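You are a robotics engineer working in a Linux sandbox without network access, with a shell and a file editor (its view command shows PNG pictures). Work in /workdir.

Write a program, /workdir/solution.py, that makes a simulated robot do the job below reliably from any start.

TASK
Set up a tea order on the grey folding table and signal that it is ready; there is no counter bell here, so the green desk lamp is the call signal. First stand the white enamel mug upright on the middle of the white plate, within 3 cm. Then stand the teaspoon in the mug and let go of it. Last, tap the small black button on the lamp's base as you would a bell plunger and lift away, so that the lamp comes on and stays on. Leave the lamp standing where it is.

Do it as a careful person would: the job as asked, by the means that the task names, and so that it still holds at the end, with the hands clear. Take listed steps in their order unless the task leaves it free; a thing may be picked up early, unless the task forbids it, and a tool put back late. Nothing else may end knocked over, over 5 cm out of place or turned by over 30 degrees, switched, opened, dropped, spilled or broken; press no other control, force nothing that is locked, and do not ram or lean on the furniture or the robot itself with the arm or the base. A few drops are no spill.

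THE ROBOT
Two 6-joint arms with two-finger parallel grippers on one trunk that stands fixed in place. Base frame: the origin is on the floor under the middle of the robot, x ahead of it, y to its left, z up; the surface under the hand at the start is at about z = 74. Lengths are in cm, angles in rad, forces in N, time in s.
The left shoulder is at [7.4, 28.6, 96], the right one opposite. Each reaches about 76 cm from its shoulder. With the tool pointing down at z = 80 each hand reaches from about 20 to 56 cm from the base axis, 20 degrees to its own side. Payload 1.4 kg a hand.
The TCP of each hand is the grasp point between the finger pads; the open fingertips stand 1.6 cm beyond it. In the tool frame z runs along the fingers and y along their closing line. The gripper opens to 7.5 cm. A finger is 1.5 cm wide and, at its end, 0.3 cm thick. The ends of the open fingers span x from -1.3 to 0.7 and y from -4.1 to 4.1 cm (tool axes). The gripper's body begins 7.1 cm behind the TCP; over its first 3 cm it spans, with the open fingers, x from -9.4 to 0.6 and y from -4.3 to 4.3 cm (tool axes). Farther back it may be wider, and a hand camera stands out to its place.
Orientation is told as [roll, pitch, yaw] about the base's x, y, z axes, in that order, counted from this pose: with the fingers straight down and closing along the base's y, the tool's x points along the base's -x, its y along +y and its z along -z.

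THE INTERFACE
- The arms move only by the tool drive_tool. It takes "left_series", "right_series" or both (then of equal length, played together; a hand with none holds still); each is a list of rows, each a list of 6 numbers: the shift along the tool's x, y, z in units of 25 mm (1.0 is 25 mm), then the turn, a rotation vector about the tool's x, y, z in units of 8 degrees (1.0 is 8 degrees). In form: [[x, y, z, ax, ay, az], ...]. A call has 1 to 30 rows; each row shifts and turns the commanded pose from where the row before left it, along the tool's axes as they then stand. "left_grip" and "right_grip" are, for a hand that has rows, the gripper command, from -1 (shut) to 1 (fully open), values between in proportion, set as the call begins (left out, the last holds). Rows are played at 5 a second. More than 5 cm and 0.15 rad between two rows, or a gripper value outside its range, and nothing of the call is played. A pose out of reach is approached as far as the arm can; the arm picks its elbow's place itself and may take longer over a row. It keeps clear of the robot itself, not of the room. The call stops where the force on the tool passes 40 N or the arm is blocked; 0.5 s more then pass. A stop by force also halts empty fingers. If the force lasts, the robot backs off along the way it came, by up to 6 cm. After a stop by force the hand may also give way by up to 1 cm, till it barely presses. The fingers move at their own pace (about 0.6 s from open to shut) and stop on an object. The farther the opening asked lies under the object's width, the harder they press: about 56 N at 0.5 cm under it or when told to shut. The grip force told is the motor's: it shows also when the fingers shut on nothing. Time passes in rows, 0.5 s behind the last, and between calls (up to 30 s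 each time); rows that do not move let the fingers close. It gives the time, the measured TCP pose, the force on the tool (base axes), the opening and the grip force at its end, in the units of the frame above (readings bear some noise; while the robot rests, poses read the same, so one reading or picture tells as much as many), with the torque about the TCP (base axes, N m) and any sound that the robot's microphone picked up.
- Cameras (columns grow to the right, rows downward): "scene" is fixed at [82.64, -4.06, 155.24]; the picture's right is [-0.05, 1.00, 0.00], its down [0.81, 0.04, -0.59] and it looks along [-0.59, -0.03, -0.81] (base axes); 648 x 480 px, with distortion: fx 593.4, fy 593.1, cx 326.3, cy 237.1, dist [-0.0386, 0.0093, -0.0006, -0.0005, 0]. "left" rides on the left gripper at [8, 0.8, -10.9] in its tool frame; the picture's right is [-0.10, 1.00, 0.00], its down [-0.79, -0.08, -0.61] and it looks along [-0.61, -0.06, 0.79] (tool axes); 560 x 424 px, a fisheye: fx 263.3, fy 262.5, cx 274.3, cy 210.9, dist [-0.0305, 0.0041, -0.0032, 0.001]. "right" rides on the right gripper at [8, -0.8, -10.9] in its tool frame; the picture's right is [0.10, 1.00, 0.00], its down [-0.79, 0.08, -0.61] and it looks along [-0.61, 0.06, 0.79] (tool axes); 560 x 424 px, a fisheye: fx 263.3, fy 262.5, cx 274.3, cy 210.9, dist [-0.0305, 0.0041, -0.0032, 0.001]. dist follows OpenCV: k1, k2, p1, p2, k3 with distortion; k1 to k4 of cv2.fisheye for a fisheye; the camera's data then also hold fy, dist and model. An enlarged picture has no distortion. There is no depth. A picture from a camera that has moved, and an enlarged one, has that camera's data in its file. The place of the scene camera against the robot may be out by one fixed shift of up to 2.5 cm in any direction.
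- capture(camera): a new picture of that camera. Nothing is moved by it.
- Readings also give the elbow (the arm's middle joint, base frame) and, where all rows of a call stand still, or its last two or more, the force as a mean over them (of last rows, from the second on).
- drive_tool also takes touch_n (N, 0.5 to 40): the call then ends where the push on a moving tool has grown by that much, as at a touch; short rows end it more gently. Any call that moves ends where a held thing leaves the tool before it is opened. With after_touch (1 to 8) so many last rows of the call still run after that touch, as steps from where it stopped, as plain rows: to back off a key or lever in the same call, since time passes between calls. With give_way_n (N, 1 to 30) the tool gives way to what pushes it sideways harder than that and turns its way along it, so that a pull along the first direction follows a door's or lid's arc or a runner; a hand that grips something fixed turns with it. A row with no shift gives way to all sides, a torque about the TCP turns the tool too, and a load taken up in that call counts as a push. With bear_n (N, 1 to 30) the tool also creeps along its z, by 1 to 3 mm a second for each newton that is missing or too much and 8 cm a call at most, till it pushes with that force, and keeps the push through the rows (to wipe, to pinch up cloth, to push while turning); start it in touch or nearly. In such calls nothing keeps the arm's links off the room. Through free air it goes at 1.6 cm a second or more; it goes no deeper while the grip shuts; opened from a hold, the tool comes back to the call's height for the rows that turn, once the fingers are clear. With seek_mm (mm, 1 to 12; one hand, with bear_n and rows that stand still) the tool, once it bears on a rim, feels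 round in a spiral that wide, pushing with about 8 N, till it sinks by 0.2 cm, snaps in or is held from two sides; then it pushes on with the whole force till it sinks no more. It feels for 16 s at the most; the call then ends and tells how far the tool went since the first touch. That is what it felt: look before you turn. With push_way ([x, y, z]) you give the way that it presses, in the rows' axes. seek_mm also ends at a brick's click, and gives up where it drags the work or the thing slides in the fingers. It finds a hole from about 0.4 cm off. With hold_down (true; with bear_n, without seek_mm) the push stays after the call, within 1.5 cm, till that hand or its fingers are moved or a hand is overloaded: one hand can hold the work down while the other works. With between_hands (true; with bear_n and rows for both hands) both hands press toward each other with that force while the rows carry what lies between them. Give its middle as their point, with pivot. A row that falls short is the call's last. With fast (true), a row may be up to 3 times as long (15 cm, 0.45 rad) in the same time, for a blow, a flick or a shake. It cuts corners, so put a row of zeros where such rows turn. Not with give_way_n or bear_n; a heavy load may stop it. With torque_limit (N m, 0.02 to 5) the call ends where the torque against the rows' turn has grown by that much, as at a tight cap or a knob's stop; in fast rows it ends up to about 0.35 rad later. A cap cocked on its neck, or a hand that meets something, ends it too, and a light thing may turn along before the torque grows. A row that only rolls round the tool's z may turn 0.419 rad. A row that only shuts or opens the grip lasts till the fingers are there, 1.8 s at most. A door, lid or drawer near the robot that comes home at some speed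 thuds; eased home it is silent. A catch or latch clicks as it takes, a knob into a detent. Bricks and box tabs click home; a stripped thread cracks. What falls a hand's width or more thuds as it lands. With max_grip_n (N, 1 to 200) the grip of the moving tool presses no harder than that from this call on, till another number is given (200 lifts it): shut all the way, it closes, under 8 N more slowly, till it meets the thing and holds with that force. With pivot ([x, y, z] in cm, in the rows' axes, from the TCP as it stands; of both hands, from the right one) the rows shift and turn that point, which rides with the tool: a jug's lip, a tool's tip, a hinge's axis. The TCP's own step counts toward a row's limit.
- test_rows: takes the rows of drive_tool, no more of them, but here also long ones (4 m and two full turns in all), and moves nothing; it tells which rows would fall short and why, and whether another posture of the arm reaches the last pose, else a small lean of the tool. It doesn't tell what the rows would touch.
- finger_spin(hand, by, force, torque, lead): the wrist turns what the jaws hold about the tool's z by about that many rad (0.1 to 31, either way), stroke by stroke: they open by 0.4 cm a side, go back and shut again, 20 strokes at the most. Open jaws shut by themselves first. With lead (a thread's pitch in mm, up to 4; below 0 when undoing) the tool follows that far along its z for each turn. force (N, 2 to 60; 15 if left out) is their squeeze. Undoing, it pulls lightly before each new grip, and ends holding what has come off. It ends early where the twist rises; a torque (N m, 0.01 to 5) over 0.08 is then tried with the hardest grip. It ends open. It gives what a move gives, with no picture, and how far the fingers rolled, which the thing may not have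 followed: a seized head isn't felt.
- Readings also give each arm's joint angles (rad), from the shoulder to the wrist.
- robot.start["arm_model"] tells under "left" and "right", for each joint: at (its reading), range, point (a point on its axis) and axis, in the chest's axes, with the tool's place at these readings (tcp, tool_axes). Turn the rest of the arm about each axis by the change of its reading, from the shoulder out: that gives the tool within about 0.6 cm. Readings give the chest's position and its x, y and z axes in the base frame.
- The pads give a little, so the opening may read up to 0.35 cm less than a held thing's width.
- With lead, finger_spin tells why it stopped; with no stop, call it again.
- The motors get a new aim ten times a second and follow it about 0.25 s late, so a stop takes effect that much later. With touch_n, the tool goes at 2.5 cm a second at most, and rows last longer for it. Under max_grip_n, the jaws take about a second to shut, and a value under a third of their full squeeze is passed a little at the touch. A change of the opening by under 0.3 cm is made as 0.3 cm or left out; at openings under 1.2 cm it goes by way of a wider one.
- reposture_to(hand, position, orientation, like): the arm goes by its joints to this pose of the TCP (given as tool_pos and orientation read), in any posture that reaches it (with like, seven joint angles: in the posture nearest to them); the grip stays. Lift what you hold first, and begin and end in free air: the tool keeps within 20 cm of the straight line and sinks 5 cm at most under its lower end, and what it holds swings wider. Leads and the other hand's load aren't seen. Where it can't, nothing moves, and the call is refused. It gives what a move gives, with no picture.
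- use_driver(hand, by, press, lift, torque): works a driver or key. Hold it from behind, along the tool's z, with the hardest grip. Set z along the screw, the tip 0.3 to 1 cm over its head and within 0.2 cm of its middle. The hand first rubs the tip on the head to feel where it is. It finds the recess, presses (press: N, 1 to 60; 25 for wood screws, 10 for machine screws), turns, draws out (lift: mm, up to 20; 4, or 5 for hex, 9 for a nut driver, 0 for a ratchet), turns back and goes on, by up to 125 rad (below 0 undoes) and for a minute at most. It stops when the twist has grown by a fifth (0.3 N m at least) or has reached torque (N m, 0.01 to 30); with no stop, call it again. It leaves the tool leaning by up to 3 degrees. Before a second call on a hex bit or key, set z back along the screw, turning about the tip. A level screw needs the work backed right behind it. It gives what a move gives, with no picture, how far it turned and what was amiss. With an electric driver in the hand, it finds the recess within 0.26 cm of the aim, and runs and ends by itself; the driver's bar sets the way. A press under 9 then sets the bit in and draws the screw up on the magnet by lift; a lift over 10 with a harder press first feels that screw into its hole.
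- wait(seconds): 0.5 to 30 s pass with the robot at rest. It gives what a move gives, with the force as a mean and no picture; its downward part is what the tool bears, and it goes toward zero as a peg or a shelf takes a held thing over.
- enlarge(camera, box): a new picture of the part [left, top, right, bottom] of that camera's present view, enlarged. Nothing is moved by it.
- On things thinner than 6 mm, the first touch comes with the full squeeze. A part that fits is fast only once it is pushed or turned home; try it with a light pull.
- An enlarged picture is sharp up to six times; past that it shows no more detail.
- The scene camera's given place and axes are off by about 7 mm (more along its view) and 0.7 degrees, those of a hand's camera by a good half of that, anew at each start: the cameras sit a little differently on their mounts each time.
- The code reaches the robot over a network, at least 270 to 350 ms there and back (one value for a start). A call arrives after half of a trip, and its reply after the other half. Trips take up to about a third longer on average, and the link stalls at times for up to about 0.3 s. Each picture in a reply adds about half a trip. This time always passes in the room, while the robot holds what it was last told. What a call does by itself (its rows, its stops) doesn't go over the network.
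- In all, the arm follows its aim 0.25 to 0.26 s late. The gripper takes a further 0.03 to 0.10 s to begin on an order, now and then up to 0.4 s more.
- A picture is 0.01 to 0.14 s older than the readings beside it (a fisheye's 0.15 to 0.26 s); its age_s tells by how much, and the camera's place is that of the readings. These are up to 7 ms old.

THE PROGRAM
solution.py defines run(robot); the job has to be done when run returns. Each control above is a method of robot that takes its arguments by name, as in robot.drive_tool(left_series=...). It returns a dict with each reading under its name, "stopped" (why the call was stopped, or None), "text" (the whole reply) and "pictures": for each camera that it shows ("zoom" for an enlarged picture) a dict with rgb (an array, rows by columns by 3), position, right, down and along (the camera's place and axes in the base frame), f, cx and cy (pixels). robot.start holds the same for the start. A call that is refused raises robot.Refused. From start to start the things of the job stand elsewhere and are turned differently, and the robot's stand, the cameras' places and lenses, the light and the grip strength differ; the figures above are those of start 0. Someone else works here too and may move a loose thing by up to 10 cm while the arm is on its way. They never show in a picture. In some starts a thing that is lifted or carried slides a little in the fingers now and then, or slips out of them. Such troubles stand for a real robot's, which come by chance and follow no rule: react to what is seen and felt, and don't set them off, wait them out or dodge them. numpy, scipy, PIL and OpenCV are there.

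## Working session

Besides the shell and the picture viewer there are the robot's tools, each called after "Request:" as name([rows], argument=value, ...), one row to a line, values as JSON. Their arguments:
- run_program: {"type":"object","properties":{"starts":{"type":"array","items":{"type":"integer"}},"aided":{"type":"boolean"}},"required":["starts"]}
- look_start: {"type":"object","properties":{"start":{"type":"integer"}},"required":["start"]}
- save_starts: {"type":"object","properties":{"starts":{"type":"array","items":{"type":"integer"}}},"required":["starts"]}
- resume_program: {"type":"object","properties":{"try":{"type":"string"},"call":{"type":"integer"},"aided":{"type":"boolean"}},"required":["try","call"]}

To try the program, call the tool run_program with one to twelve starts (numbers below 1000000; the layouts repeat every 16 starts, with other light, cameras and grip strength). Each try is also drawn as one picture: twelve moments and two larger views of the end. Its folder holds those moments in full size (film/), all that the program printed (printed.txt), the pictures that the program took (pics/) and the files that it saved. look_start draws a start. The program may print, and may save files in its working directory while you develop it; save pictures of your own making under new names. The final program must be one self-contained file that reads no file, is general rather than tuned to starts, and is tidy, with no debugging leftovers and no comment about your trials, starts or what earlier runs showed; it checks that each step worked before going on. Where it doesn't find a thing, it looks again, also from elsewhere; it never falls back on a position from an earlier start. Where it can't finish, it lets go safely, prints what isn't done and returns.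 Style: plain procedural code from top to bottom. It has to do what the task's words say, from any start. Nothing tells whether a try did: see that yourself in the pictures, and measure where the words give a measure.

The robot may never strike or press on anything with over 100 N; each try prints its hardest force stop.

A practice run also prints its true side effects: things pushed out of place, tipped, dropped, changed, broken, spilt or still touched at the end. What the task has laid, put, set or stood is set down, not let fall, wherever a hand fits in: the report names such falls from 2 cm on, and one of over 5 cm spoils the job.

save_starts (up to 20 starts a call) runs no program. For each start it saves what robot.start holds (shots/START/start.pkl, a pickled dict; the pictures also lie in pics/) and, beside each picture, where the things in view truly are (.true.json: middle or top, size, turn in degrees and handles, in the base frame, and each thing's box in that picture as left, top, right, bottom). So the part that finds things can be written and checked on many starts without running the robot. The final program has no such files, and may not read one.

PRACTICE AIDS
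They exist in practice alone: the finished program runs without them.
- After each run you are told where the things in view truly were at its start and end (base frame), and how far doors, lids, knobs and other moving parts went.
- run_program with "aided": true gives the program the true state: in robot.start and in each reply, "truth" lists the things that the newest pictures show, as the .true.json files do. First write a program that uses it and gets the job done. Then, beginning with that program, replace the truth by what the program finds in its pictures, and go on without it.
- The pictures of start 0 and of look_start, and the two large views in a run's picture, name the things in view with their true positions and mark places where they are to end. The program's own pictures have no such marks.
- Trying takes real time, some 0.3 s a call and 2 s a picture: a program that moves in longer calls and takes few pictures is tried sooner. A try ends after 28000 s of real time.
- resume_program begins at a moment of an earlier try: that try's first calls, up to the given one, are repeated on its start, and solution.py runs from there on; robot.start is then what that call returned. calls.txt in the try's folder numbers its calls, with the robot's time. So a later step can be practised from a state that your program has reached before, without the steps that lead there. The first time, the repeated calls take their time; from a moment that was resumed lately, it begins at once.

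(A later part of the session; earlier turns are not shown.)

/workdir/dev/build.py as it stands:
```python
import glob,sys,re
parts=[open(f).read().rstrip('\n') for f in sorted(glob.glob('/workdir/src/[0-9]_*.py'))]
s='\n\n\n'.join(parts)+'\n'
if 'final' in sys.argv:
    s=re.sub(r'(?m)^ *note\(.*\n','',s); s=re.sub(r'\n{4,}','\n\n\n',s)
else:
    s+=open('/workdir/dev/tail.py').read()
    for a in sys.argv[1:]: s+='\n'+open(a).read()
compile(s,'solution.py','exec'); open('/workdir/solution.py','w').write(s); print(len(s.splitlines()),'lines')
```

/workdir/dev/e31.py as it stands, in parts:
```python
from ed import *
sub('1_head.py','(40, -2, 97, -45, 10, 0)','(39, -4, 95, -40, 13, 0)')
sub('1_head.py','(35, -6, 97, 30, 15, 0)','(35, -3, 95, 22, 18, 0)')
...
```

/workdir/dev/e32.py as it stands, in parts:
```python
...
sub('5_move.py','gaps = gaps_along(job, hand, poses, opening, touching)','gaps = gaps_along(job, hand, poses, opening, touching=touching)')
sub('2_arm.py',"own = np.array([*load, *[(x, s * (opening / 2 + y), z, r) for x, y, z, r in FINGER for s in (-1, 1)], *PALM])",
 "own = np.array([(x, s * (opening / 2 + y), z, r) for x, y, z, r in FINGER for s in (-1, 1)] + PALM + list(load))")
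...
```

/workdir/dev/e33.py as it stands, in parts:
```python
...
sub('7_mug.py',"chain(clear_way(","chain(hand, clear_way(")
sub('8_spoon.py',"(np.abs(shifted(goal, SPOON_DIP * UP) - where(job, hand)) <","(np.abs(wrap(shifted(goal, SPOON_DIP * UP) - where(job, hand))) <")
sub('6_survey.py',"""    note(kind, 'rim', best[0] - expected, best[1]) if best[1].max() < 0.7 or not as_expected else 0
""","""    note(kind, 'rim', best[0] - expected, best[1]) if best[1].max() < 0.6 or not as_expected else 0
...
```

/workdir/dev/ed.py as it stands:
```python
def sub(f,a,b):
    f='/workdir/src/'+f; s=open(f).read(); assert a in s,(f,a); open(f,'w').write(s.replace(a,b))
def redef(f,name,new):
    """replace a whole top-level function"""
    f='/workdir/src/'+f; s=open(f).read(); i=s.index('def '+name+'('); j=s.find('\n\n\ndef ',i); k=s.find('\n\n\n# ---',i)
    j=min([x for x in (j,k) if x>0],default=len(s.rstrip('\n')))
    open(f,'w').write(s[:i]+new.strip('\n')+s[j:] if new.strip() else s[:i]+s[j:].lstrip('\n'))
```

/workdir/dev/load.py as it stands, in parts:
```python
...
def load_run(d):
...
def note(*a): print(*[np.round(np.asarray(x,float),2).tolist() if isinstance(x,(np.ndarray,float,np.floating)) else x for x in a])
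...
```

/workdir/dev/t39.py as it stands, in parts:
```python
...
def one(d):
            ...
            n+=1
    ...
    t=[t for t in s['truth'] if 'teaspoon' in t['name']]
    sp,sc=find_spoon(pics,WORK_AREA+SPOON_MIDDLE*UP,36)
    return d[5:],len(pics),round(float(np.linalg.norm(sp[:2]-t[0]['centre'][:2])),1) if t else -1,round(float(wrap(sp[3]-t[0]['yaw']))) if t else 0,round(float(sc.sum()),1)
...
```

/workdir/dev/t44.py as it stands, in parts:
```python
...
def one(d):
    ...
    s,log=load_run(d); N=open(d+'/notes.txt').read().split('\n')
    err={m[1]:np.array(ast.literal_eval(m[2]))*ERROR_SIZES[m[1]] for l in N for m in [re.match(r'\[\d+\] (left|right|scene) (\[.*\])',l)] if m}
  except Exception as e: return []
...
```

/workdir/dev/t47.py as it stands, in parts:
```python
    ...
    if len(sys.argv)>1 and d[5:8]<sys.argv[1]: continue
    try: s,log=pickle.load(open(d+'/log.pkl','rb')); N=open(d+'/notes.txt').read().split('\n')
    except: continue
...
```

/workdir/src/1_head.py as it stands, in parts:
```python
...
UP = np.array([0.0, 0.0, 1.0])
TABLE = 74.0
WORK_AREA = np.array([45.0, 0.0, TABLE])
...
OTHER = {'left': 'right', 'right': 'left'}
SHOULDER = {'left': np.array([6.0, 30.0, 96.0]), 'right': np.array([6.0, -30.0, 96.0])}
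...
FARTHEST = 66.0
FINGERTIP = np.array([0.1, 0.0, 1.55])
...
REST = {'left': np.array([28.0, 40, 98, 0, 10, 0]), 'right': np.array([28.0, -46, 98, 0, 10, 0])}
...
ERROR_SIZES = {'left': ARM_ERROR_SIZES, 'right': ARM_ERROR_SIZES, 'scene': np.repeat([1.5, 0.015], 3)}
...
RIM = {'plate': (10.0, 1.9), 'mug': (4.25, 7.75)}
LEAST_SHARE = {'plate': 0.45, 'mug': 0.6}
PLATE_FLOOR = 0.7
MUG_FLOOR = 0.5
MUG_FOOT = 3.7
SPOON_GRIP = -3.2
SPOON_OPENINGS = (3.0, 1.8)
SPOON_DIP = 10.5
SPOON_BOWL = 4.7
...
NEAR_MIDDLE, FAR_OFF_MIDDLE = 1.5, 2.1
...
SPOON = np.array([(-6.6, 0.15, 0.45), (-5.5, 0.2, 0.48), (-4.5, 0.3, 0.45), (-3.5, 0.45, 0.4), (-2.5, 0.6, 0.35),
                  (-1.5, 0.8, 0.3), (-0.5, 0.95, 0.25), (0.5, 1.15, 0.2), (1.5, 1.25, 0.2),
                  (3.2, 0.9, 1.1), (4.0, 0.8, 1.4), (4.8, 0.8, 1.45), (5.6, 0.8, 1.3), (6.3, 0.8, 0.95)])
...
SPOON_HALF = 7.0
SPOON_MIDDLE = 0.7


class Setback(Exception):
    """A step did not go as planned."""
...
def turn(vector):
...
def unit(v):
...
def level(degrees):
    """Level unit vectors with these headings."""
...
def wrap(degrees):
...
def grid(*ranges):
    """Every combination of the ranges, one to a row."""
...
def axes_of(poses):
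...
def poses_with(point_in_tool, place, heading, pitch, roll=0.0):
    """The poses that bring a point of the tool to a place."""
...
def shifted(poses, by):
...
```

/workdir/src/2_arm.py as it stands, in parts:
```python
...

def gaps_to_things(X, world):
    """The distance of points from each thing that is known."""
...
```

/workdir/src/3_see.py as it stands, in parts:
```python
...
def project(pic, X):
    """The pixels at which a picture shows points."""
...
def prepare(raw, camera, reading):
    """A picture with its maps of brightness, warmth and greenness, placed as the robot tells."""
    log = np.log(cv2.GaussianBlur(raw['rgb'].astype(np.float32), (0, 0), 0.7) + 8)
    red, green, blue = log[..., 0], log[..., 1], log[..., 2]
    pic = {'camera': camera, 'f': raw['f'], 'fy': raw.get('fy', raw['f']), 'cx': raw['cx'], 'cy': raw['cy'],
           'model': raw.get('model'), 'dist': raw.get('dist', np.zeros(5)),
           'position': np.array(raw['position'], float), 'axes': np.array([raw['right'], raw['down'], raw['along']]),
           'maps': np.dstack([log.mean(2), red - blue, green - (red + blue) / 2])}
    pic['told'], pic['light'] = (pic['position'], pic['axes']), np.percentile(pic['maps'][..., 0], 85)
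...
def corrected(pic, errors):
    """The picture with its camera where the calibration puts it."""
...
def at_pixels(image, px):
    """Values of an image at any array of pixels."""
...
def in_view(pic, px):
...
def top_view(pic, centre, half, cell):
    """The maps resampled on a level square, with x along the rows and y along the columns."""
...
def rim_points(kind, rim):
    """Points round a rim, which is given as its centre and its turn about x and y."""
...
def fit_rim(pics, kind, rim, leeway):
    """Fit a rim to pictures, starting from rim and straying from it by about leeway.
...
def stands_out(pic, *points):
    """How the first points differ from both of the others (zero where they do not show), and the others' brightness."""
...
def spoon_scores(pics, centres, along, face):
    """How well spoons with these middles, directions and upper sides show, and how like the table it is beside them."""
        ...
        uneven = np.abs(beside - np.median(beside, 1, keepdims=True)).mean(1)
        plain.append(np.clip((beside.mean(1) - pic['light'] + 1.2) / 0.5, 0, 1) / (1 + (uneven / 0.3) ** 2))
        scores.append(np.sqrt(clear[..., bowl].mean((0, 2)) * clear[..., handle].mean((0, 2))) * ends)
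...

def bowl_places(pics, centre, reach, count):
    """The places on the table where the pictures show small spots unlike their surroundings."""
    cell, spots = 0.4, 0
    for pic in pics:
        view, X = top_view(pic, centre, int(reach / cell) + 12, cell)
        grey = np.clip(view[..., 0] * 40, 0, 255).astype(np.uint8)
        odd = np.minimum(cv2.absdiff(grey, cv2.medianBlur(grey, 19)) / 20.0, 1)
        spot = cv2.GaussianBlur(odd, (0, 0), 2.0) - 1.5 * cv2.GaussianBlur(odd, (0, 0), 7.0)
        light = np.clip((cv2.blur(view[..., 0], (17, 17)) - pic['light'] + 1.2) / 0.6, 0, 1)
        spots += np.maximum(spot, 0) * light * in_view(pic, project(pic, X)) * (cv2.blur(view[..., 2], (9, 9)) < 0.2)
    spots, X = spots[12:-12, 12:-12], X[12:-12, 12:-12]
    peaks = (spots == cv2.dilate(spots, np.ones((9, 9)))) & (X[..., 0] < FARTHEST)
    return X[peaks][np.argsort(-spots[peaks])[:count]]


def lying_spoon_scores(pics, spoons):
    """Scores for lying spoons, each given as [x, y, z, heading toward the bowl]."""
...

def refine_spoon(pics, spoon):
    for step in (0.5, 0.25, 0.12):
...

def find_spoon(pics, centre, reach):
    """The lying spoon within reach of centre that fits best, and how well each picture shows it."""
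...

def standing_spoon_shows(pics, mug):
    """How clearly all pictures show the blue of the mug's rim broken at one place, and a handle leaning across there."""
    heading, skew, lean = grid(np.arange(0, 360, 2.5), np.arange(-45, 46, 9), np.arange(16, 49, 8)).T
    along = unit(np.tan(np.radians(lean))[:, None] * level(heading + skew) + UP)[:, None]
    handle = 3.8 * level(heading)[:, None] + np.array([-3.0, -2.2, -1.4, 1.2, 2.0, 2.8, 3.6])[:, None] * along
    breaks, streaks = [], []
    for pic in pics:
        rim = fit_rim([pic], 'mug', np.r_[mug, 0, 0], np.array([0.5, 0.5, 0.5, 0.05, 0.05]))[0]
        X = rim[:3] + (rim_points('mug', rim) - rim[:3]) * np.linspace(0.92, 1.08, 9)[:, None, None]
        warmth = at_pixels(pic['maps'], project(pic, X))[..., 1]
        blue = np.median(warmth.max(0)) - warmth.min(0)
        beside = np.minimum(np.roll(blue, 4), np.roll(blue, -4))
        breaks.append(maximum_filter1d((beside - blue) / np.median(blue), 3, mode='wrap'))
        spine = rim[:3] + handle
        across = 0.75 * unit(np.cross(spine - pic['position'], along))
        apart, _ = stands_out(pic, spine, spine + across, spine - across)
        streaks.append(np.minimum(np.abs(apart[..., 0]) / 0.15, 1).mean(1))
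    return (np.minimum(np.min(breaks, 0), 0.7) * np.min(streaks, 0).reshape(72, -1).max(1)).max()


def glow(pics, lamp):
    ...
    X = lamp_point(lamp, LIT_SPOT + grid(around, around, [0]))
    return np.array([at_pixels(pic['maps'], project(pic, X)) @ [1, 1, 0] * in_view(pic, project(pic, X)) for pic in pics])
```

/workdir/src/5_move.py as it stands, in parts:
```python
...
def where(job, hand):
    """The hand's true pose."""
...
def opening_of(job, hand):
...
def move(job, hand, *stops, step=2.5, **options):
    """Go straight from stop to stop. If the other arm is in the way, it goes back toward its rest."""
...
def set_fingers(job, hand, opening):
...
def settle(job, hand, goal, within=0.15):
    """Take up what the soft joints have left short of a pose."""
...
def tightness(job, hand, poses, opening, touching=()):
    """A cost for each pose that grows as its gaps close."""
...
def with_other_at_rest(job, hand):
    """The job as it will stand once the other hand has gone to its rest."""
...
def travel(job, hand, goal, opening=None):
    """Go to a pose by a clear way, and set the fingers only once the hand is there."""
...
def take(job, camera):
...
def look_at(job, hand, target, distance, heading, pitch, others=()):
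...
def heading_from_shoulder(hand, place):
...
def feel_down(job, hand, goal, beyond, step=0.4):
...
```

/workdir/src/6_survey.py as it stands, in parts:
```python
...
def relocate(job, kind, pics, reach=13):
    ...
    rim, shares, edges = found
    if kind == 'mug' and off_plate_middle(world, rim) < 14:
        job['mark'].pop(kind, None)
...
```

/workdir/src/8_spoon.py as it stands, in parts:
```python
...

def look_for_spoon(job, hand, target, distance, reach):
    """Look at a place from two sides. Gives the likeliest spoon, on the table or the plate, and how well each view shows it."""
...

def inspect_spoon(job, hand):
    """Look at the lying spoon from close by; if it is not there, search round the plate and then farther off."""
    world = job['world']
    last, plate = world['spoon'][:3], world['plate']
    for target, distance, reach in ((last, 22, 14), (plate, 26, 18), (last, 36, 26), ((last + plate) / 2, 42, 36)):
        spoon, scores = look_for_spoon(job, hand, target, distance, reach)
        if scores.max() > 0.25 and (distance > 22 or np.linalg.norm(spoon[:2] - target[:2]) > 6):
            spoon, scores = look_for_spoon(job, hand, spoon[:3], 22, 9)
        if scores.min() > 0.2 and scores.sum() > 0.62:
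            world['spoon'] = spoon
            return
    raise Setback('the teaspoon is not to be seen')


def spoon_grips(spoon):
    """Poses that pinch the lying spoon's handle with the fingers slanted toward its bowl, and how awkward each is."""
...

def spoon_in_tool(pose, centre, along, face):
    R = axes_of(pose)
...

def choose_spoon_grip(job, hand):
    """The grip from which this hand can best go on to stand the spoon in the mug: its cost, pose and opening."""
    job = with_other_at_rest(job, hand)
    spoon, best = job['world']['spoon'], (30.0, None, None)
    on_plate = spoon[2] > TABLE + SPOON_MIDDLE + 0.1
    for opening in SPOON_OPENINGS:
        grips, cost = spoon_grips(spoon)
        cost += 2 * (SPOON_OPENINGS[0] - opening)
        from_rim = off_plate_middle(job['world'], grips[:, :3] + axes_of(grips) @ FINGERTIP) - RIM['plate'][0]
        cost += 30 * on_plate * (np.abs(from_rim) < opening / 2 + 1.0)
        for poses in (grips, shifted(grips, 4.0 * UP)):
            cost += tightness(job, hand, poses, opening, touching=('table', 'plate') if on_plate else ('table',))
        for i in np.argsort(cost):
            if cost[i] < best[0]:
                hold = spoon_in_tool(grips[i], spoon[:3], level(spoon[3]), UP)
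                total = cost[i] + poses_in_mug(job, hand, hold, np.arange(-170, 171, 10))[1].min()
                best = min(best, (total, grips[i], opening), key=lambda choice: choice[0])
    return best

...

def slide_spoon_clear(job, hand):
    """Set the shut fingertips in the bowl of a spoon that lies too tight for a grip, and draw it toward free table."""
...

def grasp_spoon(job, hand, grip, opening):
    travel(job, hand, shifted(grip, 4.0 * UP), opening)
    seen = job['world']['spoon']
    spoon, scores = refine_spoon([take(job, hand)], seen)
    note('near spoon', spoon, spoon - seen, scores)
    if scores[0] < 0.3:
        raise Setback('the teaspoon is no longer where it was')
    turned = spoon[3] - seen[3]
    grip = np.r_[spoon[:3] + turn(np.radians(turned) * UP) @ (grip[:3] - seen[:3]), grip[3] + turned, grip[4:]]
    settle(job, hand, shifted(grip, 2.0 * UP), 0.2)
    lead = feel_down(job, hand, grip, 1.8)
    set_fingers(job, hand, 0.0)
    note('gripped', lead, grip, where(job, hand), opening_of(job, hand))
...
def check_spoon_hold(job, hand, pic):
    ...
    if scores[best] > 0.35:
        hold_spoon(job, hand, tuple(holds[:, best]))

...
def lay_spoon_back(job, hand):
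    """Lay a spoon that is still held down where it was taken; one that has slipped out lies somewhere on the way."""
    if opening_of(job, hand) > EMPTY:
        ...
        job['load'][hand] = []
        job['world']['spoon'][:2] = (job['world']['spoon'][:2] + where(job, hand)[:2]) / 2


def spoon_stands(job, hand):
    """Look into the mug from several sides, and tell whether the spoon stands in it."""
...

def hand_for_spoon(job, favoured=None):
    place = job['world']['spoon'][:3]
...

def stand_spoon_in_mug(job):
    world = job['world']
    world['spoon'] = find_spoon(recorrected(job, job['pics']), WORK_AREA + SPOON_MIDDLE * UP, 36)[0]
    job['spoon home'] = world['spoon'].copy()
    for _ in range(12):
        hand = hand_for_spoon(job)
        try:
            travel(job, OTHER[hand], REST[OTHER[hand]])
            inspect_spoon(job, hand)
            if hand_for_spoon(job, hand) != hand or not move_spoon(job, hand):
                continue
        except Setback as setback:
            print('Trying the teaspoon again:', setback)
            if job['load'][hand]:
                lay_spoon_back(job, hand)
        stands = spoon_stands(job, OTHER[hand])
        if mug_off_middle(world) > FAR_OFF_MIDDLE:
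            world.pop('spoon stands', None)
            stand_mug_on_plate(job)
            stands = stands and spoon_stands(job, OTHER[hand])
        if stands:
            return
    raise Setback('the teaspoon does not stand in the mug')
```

```bash
cd /workdir && python3 - <<'E'
import cv2,glob,numpy as np
ims=[cv2.resize(cv2.imread(f),(560,420)) for f in sorted(glob.glob('runs/023_*/pics/*zoom*.png'))]
cv2.imwrite('pics/a.png',np.hstack(ims))
E
python3 dev/sp.py 023_start64 214 400 | cut -c1-140 | head; cat runs/023_start64/printed.txt; python3 dev/tr.py 023_start64 212 217 teaspoon,mug | cut -c1-200
```

```text
[215] STOP stopped in row 13 (right hand): the held thing left the tool; the commanded TRUE ([37.6, -21.6, 81.3], 144.0, 67)
Trying the mug again: the mug is no longer where it was
Done: mug on the plate
Trying the teaspoon again: dropped
Trying the teaspoon again: dropped
Trying the teaspoon again: the left hand did not arrive: stopped in row 8 (left hand): the held thing left the tool; the commanded pose is now the measured one
Trying the teaspoon again: the right hand did not arrive: stopped in row 13 (right hand): the held thing left the tool; the commanded pose is now the measured one
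Done: teaspoon in the mug
Done: lamp on
212 r 1 40.3 -15.6 76.6 -14.0 -23.4 -1.1 o3.00 F [-1, -1, 4]   t[35.2 -14.8 75.9] y170 t15 m[35.2 -20.7 78.6] y-89 t0
213 r 4 40.5 -15.3 76.5 -14.5 -23.1 -0.3 o0.67 F [-2, -1, 4]   t[35.3 -14.8 75.9] y169 t14 m[35.2 -20.8 78.6] y-90 t0
214 r 7 40.9 -15.2 79.5 -14.5 -21.4 0.2 o0.67 F [2, 0, -2]   t[35.8 -14.8 78.4] y169 t14 m[35.2 -20.8 78.6] y-90 t0
215 r 14 37.9 -18.2 99.8 -12.9 46.0 4.7 o0.00 F [-2, 0, -1] STOP  t[37.6 -21.6 81.3] y144 t67 m[35.3 -20.7 78.6] y-92 t0
216 r 13 28.8 -46.2 98.2 -3.9 13.0 -1.5 o0.00 F [-2, 2, -2]   t[37.6 -21.6 81.3] y144 t67 m[35.3 -20.7 78.6] y-92 t0
217 l 23 33.3 -14.7 94.2 -76.0 32.2 1.6 o0.00 F [-5, 6, -2]   t[37.6 -21.6 81.3] y144 t67 m[35.3 -20.7 78.6] y-92 t0
```

View /workdir/pics/a.png

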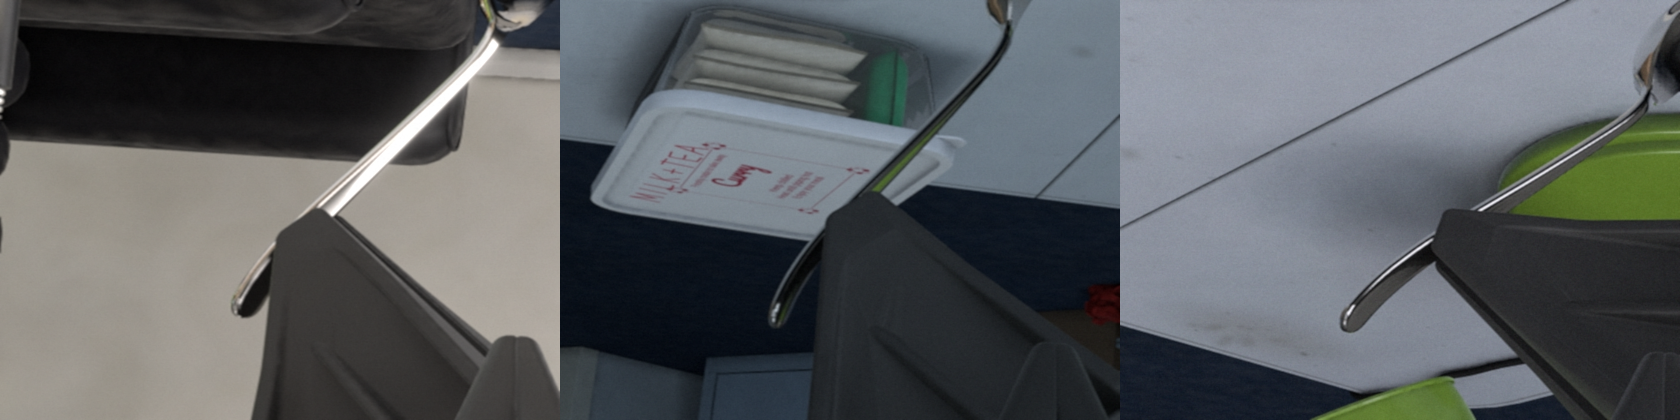

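```bash
cd /workdir && cp -r src /tmp/src_before_rest && cat > dev/e34.py <<'E'
from ed import *
sub('1_head.py',"PLATE_FLOOR = 0.7\n","PLATE_FLOOR = 0.7\nPLATE_WELL = 6.2\n")
sub('1_head.py',"SPOON_GRIP = -3.2\n","SPOON_GRIP = -2.0\n")
sub('1_head.py',"SPOON_MIDDLE = 0.7\n","SPOON_MIDDLE = 0.7\nMOTTLED = 0.08\n")
sub('3_see.py','"""A picture with its maps of brightness, warmth and greenness, placed as the robot tells."""','"""A picture with its maps of brightness, warmth, greenness and mottle, placed as the robot tells."""')
sub('3_see.py',"    pic = {'camera'","    mottle = np.minimum(np.sqrt(np.abs(cv2.cornerMinEigenVal(log.mean(2), 7))) / MOTTLED, 1)\n    pic = {'camera'")
sub('3_see.py',"green - (red + blue) / 2])}","green - (red + blue) / 2, mottle])}")
sub('3_see.py',"(1 + (uneven / 0.3) ** 2))","(1 + (uneven / 0.45) ** 2))")
sub('3_see.py',"    return np.array([at_pixels(pic['maps'], project(pic, X)) @ [1, 1, 0] * in_view(pic, project(pic, X)) for pic in pics])",
"    pixels = [project(pic, X) for pic in pics]\n    return np.array([at_pixels(pic['maps'], px)[:, :2].sum(1) * in_view(pic, px) for pic, px in zip(pics, pixels)])")
redef('3_see.py','bowl_places','''
def bowl_places(pics, centre, reach, count):
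    """The places on the table where the pictures show small mottled spots in light surroundings."""
    cell, spots = 0.4, 0
    for pic in pics:
        view, X = top_view(pic, np.r_[centre[:2], TABLE + 1.1], int(reach / cell) + 12, cell)
        spot = cv2.GaussianBlur(view[..., 3], (0, 0), 2.0) - 1.5 * cv2.GaussianBlur(view[..., 3], (0, 0), 7.0)
        light = np.clip((cv2.blur(view[..., 0], (17, 17)) - pic['light'] + 1.2) / 0.6, 0, 1)
        spots += np.maximum(spot, 0) * light * in_view(pic, project(pic, X)) * (cv2.blur(view[..., 2], (9, 9)) < 0.2)
    spots, X = spots[12:-12, 12:-12], X[12:-12, 12:-12]
    peaks = (spots == cv2.dilate(spots, np.ones((9, 9)))) & (X[..., 0] < FARTHEST)
    return X[peaks][np.argsort(-spots[peaks])[:count]]
''')
redef('3_see.py','lying_spoon_scores','''
def at_rest(world, spoons):
    """The middles, directions and upper sides of lying spoons, each given as [x, y, z, heading toward the bowl]."""
    way, (place, height, _) = level(spoons[:, 3]), SPOON[SPOON[:, 0] < 2].T
    bowl = ground_under(world, spoons[:, :3] + SPOON_BOWL * way)
    handle = ground_under(world, spoons[:, None, :3] + place[:, None] * way[:, None]) - (height - height[0])
    slope = ((bowl[:, None] - handle) / (SPOON_BOWL - place)).min(1)
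    along = unit(way + slope[:, None] * UP)
    return np.c_[spoons[:, :2], bowl - slope * SPOON_BOWL + SPOON_MIDDLE], along, np.cross(along, np.cross(UP, way))


def lying_spoon_scores(pics, world, spoons):
    """How well each picture shows each lying spoon, with the mottled shine of its bowl."""
    centres, along, face = at_rest(world, spoons)
    offsets = grid(SPOON_BOWL + np.array([-1.1, 0, 1.1]), [-0.7, 0, 0.7])[:, :, None, None]
    bowl = centres + offsets[:, 0] * along + offsets[:, 1] * np.cross(face, along)
    mottle = np.array([at_pixels(pic['maps'], project(pic, bowl))[..., 3].mean(0) for pic in pics])
    return np.multiply(*spoon_scores(pics, centres, along, face)) * mottle
''')
redef('3_see.py','refine_spoon','''
def refine_spoon(pics, world, spoon):
    for step in (0.5, 0.25, 0.12):
        around = np.arange(-2, 3) * step
        tries = grid(1.5 * around, around, 7 * around)
        spoons = spoon + np.c_[tries[:, :1] * level(spoon[3]) + tries[:, 1:2] * level(spoon[3] + 90), tries[:, 2]]
        scores = lying_spoon_scores(pics, world, spoons)
        best = (scores ** 2).sum(0).argmax()
        spoon = spoons[best]
    return np.r_[at_rest(world, spoon[None])[0][0], spoon[3]], scores[:, best]
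''')
redef('3_see.py','find_spoon','''
def find_spoon(pics, world, centre, reach):
    """The lying spoon within reach of centre that fits best, and how well each picture shows it."""
    found = []
    for bowl in bowl_places(pics, centre, reach, 10):
        tries = grid([-0.6, 0, 0.6], [-0.6, 0, 0.6], [0], np.arange(-180, 180, 4))
        spoons = np.c_[bowl + tries[:, :3] - SPOON_BOWL * level(tries[:, 3]), tries[:, 3]]
        spoon = spoons[(lying_spoon_scores(pics, world, spoons) ** 2).sum(0).argmax()]
        found += [refine_spoon(pics, world, spoon), refine_spoon(pics, world, spoon + [0, 0, 0, 180])]
    return max(found, key=lambda f: f[1].sum())
''')
redef('3_see.py','standing_spoon_shows','''
def standing_spoon_shows(pics, mug):
    """How clearly all pictures show the mug's dark blue rim broken at one place, and a handle leaning across there."""
    heading, skew, lean = grid(np.arange(0, 360, 2.5), np.arange(-45, 46, 9), np.arange(16, 49, 8)).T
    along = unit(np.tan(np.radians(lean))[:, None] * level(heading + skew) + UP)[:, None]
    handle = 3.8 * level(heading)[:, None] + np.array([-3.0, -2.2, -1.4, 1.2, 2.0, 2.8, 3.6])[:, None] * along
    breaks, streaks = [], []
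    for pic in pics:
        rim = fit_rim([pic], 'mug', np.r_[mug, 0, 0], np.array([0.5, 0.5, 0.5, 0.05, 0.05]))[0]
        X = rim[:3] + (rim_points('mug', rim) - rim[:3]) * np.linspace(0.92, 1.08, 9)[:, None, None]
        tones = at_pixels(pic['maps'], project(pic, X))[..., :2]
        line = tones.min(0)
        paler = (line - np.maximum(np.roll(line, 4, 0), np.roll(line, -4, 0))) / np.median(tones.max(0) - line, 0)
        breaks.append(maximum_filter1d(paler.max(1), 3, mode='wrap'))
        spine = rim[:3] + handle
        across = 0.75 * unit(np.cross(spine - pic['position'], along))
        apart, _ = stands_out(pic, spine, spine + across, spine - across)
        streaks.append(np.minimum(np.abs(apart[..., 0]) / 0.15, 1).mean(1))
    return (np.minimum(np.min(breaks, 0), 0.7) * np.min(streaks, 0).reshape(72, -1).max(1)).max()
''')
redef('6_survey.py','off_plate_middle','')
sub('2_arm.py','def gaps_to_things(','''def off_plate_middle(world, X):
    return np.linalg.norm(X[..., :2] - world['plate'][:2], axis=-1)


def ground_under(world, X):
    """The height of the plate or the table under points."""
    radius, height = RIM['plate']
    return TABLE + np.interp(off_plate_middle(world, X), [PLATE_WELL, radius - 0.1, radius + 0.2], [PLATE_FLOOR, height, 0])


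def gaps_to_things(''')
E
python3 dev/e34.py; cat > dev/t48.py <<'E'
from load import *
from multiprocessing import Pool
import collections
def maps(p):
    raw=dict(p,right=p['axes'][0],down=p['axes'][1],along=p['axes'][2]); q=prepare(raw,'scene',None); return dict(p,maps=q['maps'])
def mugpair(ij):
    i,j=ij; return standing_spoon_shows([maps(M[i]['pic']),maps(M[j]['pic'])],(M[i]['rim'][:3]+M[j]['rim'][:3])/2)
def one(r):
    pics=[maps(p) for p in r['pics']]; w=dict(plate=r['plate']); s,sc=find_spoon(pics,w,r['plate'] if r['near'] else r['true'][:3],18)
    ok=r['true'][2]<79 and np.linalg.norm(s[:2]-r['true'][:2])<2.2 and abs(wrap(s[3]-r['true'][3]))<15
    return ok,sc
if 'mug' in sys.argv:
    M=pickle.load(open('dev/mugviews.pkl','rb')); F,pairs=pickle.load(open('dev/mugf.pkl','rb'))
    with Pool(2) as p: S=np.array(p.map(mugpair,pairs))
    L=np.array([M[i]['lab'] for i,j in pairs])>0; print('true',np.round(np.sort(S[L])[:5],2),'false',np.round(np.sort(S[~L])[-6:],2))
if 'spoon' in sys.argv:
    R=pickle.load(open('dev/spoonviews.pkl','rb')); G=collections.defaultdict(list)
    for r in R:
        d=np.linalg.norm(r['true'][:2]-r['plate'][:2]); r['near']=d<17
        if r['true'][2]<79 and not all(in_view(dict(maps=p['rgb']),project(p,r['true'][:3]+np.array([[-7],[7]])*level(r['true'][3]))).all() for p in r['pics']): continue
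        G[(r['run'],round(float(d))) if r['near'] else ('table',0)].append(r)
    G={k:v[::max(1,len(v)//(60 if k[0]=='table' else 9))] for k,v in G.items()}
    with Pool(2) as p:
        for k,v in G.items():
            res=p.map(one,v)
            if k[0]=='table': print('table',len(v),'true',np.round(np.sort([s.sum() for o,s in res if o])[:6],2),np.round(np.sort([s.min() for o,s in res if o])[:6],2),'wrong',[(r['run'],r['k'],np.round(s,2).tolist()) for r,(o,s) in zip(v,res) if not o])
            else: print(*k,*[('+' if o else 'x')+'%d/%d'%(100*s.sum(),100*s.min()) for o,s in res],end=' | ')
E
python3 dev/t48.py mug spoon
sed -i 's/find_spoon(pics,WORK_AREA+SPOON_MIDDLE\*UP,36)/find_spoon(pics,dict(plate=np.array([t for t in s["truth"] if "plate" in t["name"]][0]["centre"])),WORK_AREA,36)/; s/Pool(4)/Pool(2)/' dev/t39.py; echo; python3 dev/t39.py
```

```text
true [0.46 0.46 0.49 0.51 0.51] false [0.15 0.16 0.16 0.17 0.18 0.24]
table 61 true [0.47 0.52 0.55 0.57 0.57 0.57] [0.   0.   0.   0.   0.01 0.02] wrong [('17_44', 79, [0.17000000178813934, 0.3400000035762787])]
21_51 11 +109/46 +74/0 | 22_64 11 x55/25 +65/28 x42/13 | 22_66 6 +49/10 x49/21 +49/11 +49/9 x51/23 x44/13 x49/21 +47/9 +50/11 +54/11 +49/9 | 22_67 17 +125/58 | 22_67 8 +62/17 +98/46 | 22_67 15 +123/57 | 22_69 12 +75/7 +129/61 | 22_71 13 +145/66 | 22_71 12 +150/73 | 22_74 14 +105/40 | 23_64 11 +105/48 +102/48 | 23_64 5 +65/20 | 23_66 6 +73/36 +68/30 +58/28 +63/26 +68/29 +55/19 +76/37 +69/31 +70/33 +67/28 +60/23 +65/25 +64/27 +50/16 +74/33 +75/36 | 23_66 11 +107/51 | 23_66 13 +130/61 | 23_66 4 x44/0 x45/0 x48/0 x56/26 x45/0 x21/3 x40/17 x20/7 x21/3 x39/5 x37/4 | 23_66 3 x25/1 x54/0 x39/0 x37/18 x55/1 x38/7 x30/1 x47/5 x35/0 x44/9 x49/0 | 23_67 6 +41/12 +57/27 +60/26 +52/19 +53/17 +51/21 +62/27 +53/19 +59/27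 +51/25 +60/28 +46/17 +62/24 | 23_67 10 +78/37 | 23_67 15 +123/54 +114/47 | 23_70 7 +60/17 +77/35 | 23_70 11 +93/43 | 23_70 15 +90/26 +132/64 | 
49 [] 2.9
```

```bash
cd /workdir && cat > dev/e35.py <<'E'
from ed import *
redef('8_spoon.py','look_for_spoon','''
def look_for_spoon(job, hand, target, distance, reach, turns):
    """Look at a place from several sides. Gives the likeliest spoon, and how well the two best views show it."""
    heading = heading_from_shoulder(hand, target)
    pics = [look_at(job, hand, target, distance, heading + turned, 0) for turned in turns]
    spoon, scores = find_spoon(pics, job['world'], target, reach)
    note('spoon', spoon, scores)
    return spoon, np.sort(scores)[-2:]
''')
redef('8_spoon.py','inspect_spoon','''
def inspect_spoon(job, hand):
    """Look at the lying spoon from close by; if it is not there, search round the plate and then farther off."""
    world = job['world']
    last, plate = world['spoon'][:3], world['plate']
    for target, distance, reach in ((last, 22, 14), (plate, 26, 18), (last, 36, 26), ((last + plate) / 2, 42, 36)):
        spoon, scores = look_for_spoon(job, hand, target, distance, reach, (25, -20))
        sure = scores.min() > 0.35 and distance < 25 and np.linalg.norm(spoon[:2] - target[:2]) < 6
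        if scores.max() > SPOON_SHOWS and not sure:
            spoon, scores = look_for_spoon(job, hand, spoon[:3], 21, 9, (-45, 0, 45))
        if scores.min() > SPOON_SHOWS:
            world['spoon'] = spoon
            return
    raise Setback('the teaspoon is not to be seen')
''')
sub('1_head.py',"MOTTLED = 0.08\n","MOTTLED = 0.08\nSPOON_SHOWS = 0.24\n")
redef('8_spoon.py','spoon_grips','''
def spoon_grips(world):
    """Poses that pinch the lying spoon's handle with the fingers slanted toward its bowl, and how awkward each is."""
    spoon = world['spoon']
    along, slant, flip = grid(np.arange(-2, 3), np.arange(-25, 51, 5), [0, 1]).T
    place = spoon[:3] + (SPOON_GRIP + along[:, None]) * level(spoon[3])
    place[:, 2] = ground_under(world, place)
    poses = poses_with(FINGERTIP, place, wrap(spoon[3] + 180 * flip), slant * (1 - 2 * flip))
    return poses, np.abs(slant - 25) / 20 + np.interp(along, [-2, -1, 0, 1, 2], [5, 1.5, 0, 0.7, 3])
''')
redef('8_spoon.py','spoon_in_tool','''
def spoon_in_tool(pose, world):
    """The middle, direction and upper side of the lying spoon, in the axes of a pose."""
    (centre,), (along,), (face,) = at_rest(world, world['spoon'][None])
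    return np.array([centre - pose[:3], along, face]) @ axes_of(pose)
''')
redef('8_spoon.py','choose_spoon_grip','''
def choose_spoon_grip(job, hand):
    """The grip from which this hand can best go on to stand the spoon in the mug: its cost, pose and opening."""
    job, best = with_other_at_rest(job, hand), (30.0, None, None)
    world = job['world']
    for opening in SPOON_OPENINGS:
        grips, cost = spoon_grips(world)
        from_rim = off_plate_middle(world, grips[:, :3] + axes_of(grips) @ FINGERTIP) - RIM['plate'][0]
        cost += 2 * (SPOON_OPENINGS[0] - opening) + 30 * (np.abs(from_rim + 0.4) < opening / 2 + 0.6)
        for poses in (grips, shifted(grips, 4.0 * UP)):
            cost += np.where(from_rim < 0, tightness(job, hand, poses, opening, touching=('table', 'plate')),
                             tightness(job, hand, poses, opening, touching=('table',)))
        for i in np.argsort(cost):
            if cost[i] < best[0]:
                onward = poses_in_mug(job, hand, spoon_in_tool(grips[i], world), np.arange(-170, 171, 10))[1]
                best = min(best, (cost[i] + onward.min(), grips[i], opening), key=lambda choice: choice[0])
    return best
''')
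redef('8_spoon.py','slide_spoon_clear','''
def touch_down_at_spoon(job, hand, pose, opening):
    """Hover over a pose at the spoon, correct it by a last look, and sink until the fingertips press lightly.

    Gives the corrected pose, and how far the command has run ahead of the hand.
    """
    world, seen = job['world'], job['world']['spoon']
    travel(job, hand, shifted(pose, 4.0 * UP), opening)
    spoon, scores = refine_spoon([take(job, hand)], world, seen)
    note('near spoon', spoon, spoon - seen, scores)
    if scores[0] < SPOON_SHOWS:
        raise Setback('the teaspoon is no longer where it was')
    world['spoon'], turned = spoon, spoon[3] - seen[3]
    pose = np.r_[spoon[:3] + turn(np.radians(turned) * UP) @ (pose[:3] - seen[:3]), pose[3] + turned, pose[4:]]
    settle(job, hand, shifted(pose, 2.0 * UP), 0.2)
    return pose, feel_down(job, hand, pose, 1.8)


def slide_spoon_clear(job, hand):
    """Set the shut fingertips in the bowl of a spoon that lies too tight for a grip, and draw it toward free table."""
    world = job['world']
    bowl = world['spoon'][:3] + SPOON_BOWL * level(world['spoon'][3])
    bowl[2] = ground_under(world, bowl) + 0.3
    ways = 6.0 * level(np.arange(0, 360, 20))
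    to_plate, to_lamp, to_home = cdist([world['plate'][:2], world['lamp'][:2], job['spoon home'][:2]], (bowl + ways)[:, :2])
    way = ways[(np.minimum(np.minimum(to_plate, to_lamp), 17) - 0.5 * to_home).argmax()]
    poses = poses_with(FINGERTIP, bowl, *grid(np.arange(-90, 91, 15), [0, 15]).T)
    note('slide', bowl, way)
    touch_down_at_spoon(job, hand, poses[tightness(job, hand, poses, 0.0, touching=('table',)).argmin()], 0.0)
    move(job, hand, shifted(where(job, hand), way), step=0.6)
    move(job, hand, shifted(where(job, hand), 6.0 * UP))
    world['spoon'][:3] += way
''')
redef('8_spoon.py','grasp_spoon','''
def grasp_spoon(job, hand, grip, opening):
    grip, lead = touch_down_at_spoon(job, hand, grip, opening)
    set_fingers(job, hand, 0.0)
    note('gripped', lead, grip, where(job, hand), opening_of(job, hand))
    if opening_of(job, hand) > 1.2:
        let_go(job, hand, opening, 6.0)
        raise Setback('the fingers shut on something thicker than the teaspoon')
    job['picked'] = pose = where(job, hand)
    hold_spoon(job, hand, spoon_in_tool(np.r_[pose[:2], grip[2], pose[3:]], job['world']))
    check_still_held(job, hand, 'teaspoon', move(job, hand, shifted(pose, (4.0 + lead) * UP), step=1.0))
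''')
sub('8_spoon.py',"hold_spoon(job, hand, tuple(holds[:, best]))","hold_spoon(job, hand, holds[:, best])")
E
python3 dev/e35.py; grep -n "def move_spoon" -A60 src/8_spoon.py | head -5; cat > dev/t49.py <<'E'
# scores of the last look before the grip, in earlier runs
from load import *
import re,ast
out=[]
for d in sorted(glob.glob('runs/01[89]*')+glob.glob('runs/02[0-3]*')):
    s,log=load_run(d); N=open(d+'/notes.txt').read().split('\n')
    err={m[1]:np.array(ast.literal_eval(m[2]))*ERROR_SIZES[m[1]] for l in N for m in [re.match(r'\[\d+\] (left|right|scene) (\[.*\])',l)] if m}
    for l in N:
        m=re.match(r'\[\d+\] mug stands (\[.*?\]) (\[.*?\])',l)
        if m: plate=np.array(ast.literal_eval(m[2]))
        m=re.match(r'\[(\d+)\] near spoon (\[.*?\]).*\[([\d.]+)\]$',l)
        if m:
            k=int(m[1]); c=log[k-1][1].get('camera')
            if c not in REST: continue
            pic=corrected(prepare(log[k-1][2]['pictures'][c],c,log[k-2][2]),err); s0=np.array(ast.literal_eval(m[2]))
            sp,sc=refine_spoon([pic],dict(plate=plate),s0); dd=sp-s0
            out.append((round(float(sc[0]),2),float(m[3]),d[6:].replace('start',''),round(float(dd[:3]@level(s0[3])),1),round(float(dd[:3]@level(s0[3]+90)),1),round(float(dd[3]))))
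out.sort(); print(len(out),out[:8],'median',out[len(out)//2][0]); print([o for o in out if abs(o[3])>0.7 or abs(o[4])>0.3 or abs(o[5])>3])
E
python3 dev/t49.py
```

```text
210:def move_spoon(job, hand):
211-    """Take the spoon to the mug, or draw it clear if it lies too tight. Tells whether it was taken."""
212-    cost, grip, opening = choose_spoon_grip(job, hand)
213-    note('spoon grip', cost, grip, opening)
214-    if cost > 12:
76 [(0.0, 0.03, '22_64', 0.0, 0.0, 0), (0.0, 0.06, '22_64', 0.8, -0.0, 2), (0.01, 0.06, '22_64', 0.0, 0.0, 0), (0.01, 0.07, '22_64', -0.0, -0.0, 0), (0.01, 0.08, '22_64', 0.2, -0.2, -2), (0.13, 0.16, '22_67', 2.1, -0.6, 2), (0.17, 0.1, '19_24', 0.3, -1.3, -12), (0.34, 0.12, '22_69', 1.4, 1.8, 9)] median 0.62
[(0.0, 0.06, '22_64', 0.8, -0.0, 2), (0.13, 0.16, '22_67', 2.1, -0.6, 2), (0.17, 0.1, '19_24', 0.3, -1.3, -12), (0.34, 0.12, '22_69', 1.4, 1.8, 9), (0.39, 0.41, '22_69', 0.2, 0.1, 4), (0.44, 0.39, '19_21', 1.3, 0.0, 0), (0.48, 0.44, '23_66', 1.9, -0.1, -1), (0.53, 0.56, '23_67', 0.0, 0.0, 4), (0.54, 0.49, '22_67', -1.1, -0.2, -3), (0.56, 0.59, '23_64', 1.1, 0.1, 1)]
```

```bash
cd /workdir && cat > dev/e36.py <<'E'
from ed import *
redef('8_spoon.py','spoon_stands','''
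def spoon_stands(job, hand, likely):
    """Look into the mug from several sides, and tell whether the spoon stands in it."""
    world, pics = job['world'], []
    world['spoon stands'] = True
    travel(job, OTHER[hand], REST[OTHER[hand]])
    for turned in (-15, 35, 10, -45):
        pics.append(look_at(job, hand, world['mug'], 24, heading_from_shoulder(hand, world['mug']) + turned, 0))
        if len(pics) > 1 and relocate(job, 'mug', pics[-2:]) is not None:
            shows = standing_spoon_shows(pics[-2:], world['mug'])
            note('spoon shows', shows)
            if shows > (0.22 if likely else 0.34):
                relocate(job, 'plate', pics[-2:])
                return True
    del world['spoon stands']
    return False
''')
redef('8_spoon.py','move_spoon','')
redef('8_spoon.py','hand_for_spoon','''
def best_spoon_grip(job, favoured=None):
    """The hand that takes the spoon best, and its grip's cost, pose and opening."""
    grips = {hand: choose_spoon_grip(job, hand) for hand in REST}
    far = {hand: np.linalg.norm(job['world']['spoon'][:3] - SHOULDER[hand]) for hand in REST}
    hand = min(REST, key=lambda hand: grips[hand][0] + far[hand] / 100 - 1.5 * (hand == favoured))
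    note('spoon grip', hand, *grips[hand])
    return (hand, *grips[hand])
''')
redef('8_spoon.py','stand_spoon_in_mug','''
def stand_spoon_in_mug(job):
    world = job['world']
    world['spoon'] = find_spoon(recorrected(job, job['pics']), world, WORK_AREA, 36)[0]
    job['spoon home'], unseen = world['spoon'].copy(), False
    for _ in range(12):
        hand = OTHER[hand] if unseen else best_spoon_grip(job)[0]
        unseen, put_in = True, False
        try:
            travel(job, OTHER[hand], REST[OTHER[hand]])
            inspect_spoon(job, hand)
            unseen = False
            hand, cost, grip, opening = best_spoon_grip(job, hand)
            travel(job, OTHER[hand], REST[OTHER[hand]])
            if cost > 12:
                slide_spoon_clear(job, hand)
                continue
            grasp_spoon(job, hand, grip, opening)
            put_spoon_in(job, hand)
            put_in = True
        except Setback as setback:
            print('Trying the teaspoon again:', setback)
            if job['load'][hand]:
                lay_spoon_back(job, hand)
        stands = spoon_stands(job, OTHER[hand], put_in)
        if mug_off_middle(world) > FAR_OFF_MIDDLE:
            world.pop('spoon stands', None)
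            stand_mug_on_plate(job)
            stands = stands and spoon_stands(job, OTHER[hand], True)
        if stands:
            return
    raise Setback('the teaspoon does not stand in the mug')
''')
sub('8_spoon.py',"job['spoon home'], unseen = world['spoon'].copy(), False","job['spoon home'], hand, unseen = world['spoon'].copy(), None, False")
sub('8_spoon.py',"        job['world']['spoon'][:2] = (job['world']['spoon'][:2] + where(job, hand)[:2]) / 2","        job['world']['spoon'][:2] = where(job, hand)[:2] + (axes_of(where(job, hand)) @ job['hold'][0])[:2]")
sub('8_spoon.py',"one that has slipped out lies somewhere on the way.","one that has slipped out is expected under the hand.")
E
python3 dev/e36.py
cat > dev/p_cycle.py <<'E'
# practice only: the spoon is carried over the mug and laid back several times, gripped at different places; the lamp is skipped
_put = put_spoon_in; _grips = spoon_grips
def put_spoon_in(job, hand):
    global SPOON_GRIP
    job['cycle'] = job.get('cycle', 0) + 1
    if job['cycle'] > 5: return _put(job, hand)
    SPOON_GRIP = [-2.0, -4.0][job['cycle'] % 2]
    poses, cost = poses_in_mug(job, hand, job['hold'], np.arange(-170, 171, 10))
    goal = poses[(cost + np.abs(poses[:, 3] - where(job, hand)[3]) / 200).argmin()]
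    travel(job, hand, shifted(goal, SPOON_DIP * UP))
    raise Setback('cycle')
_stands = spoon_stands
def spoon_stands(job, hand, likely): return _stands(job, hand, likely) if likely or job['reading'].get('slipped') else False
def switch_lamp_on(job): pass
E
python3 dev/build.py dev/p_cycle.py
```

```text
1647 lines
```

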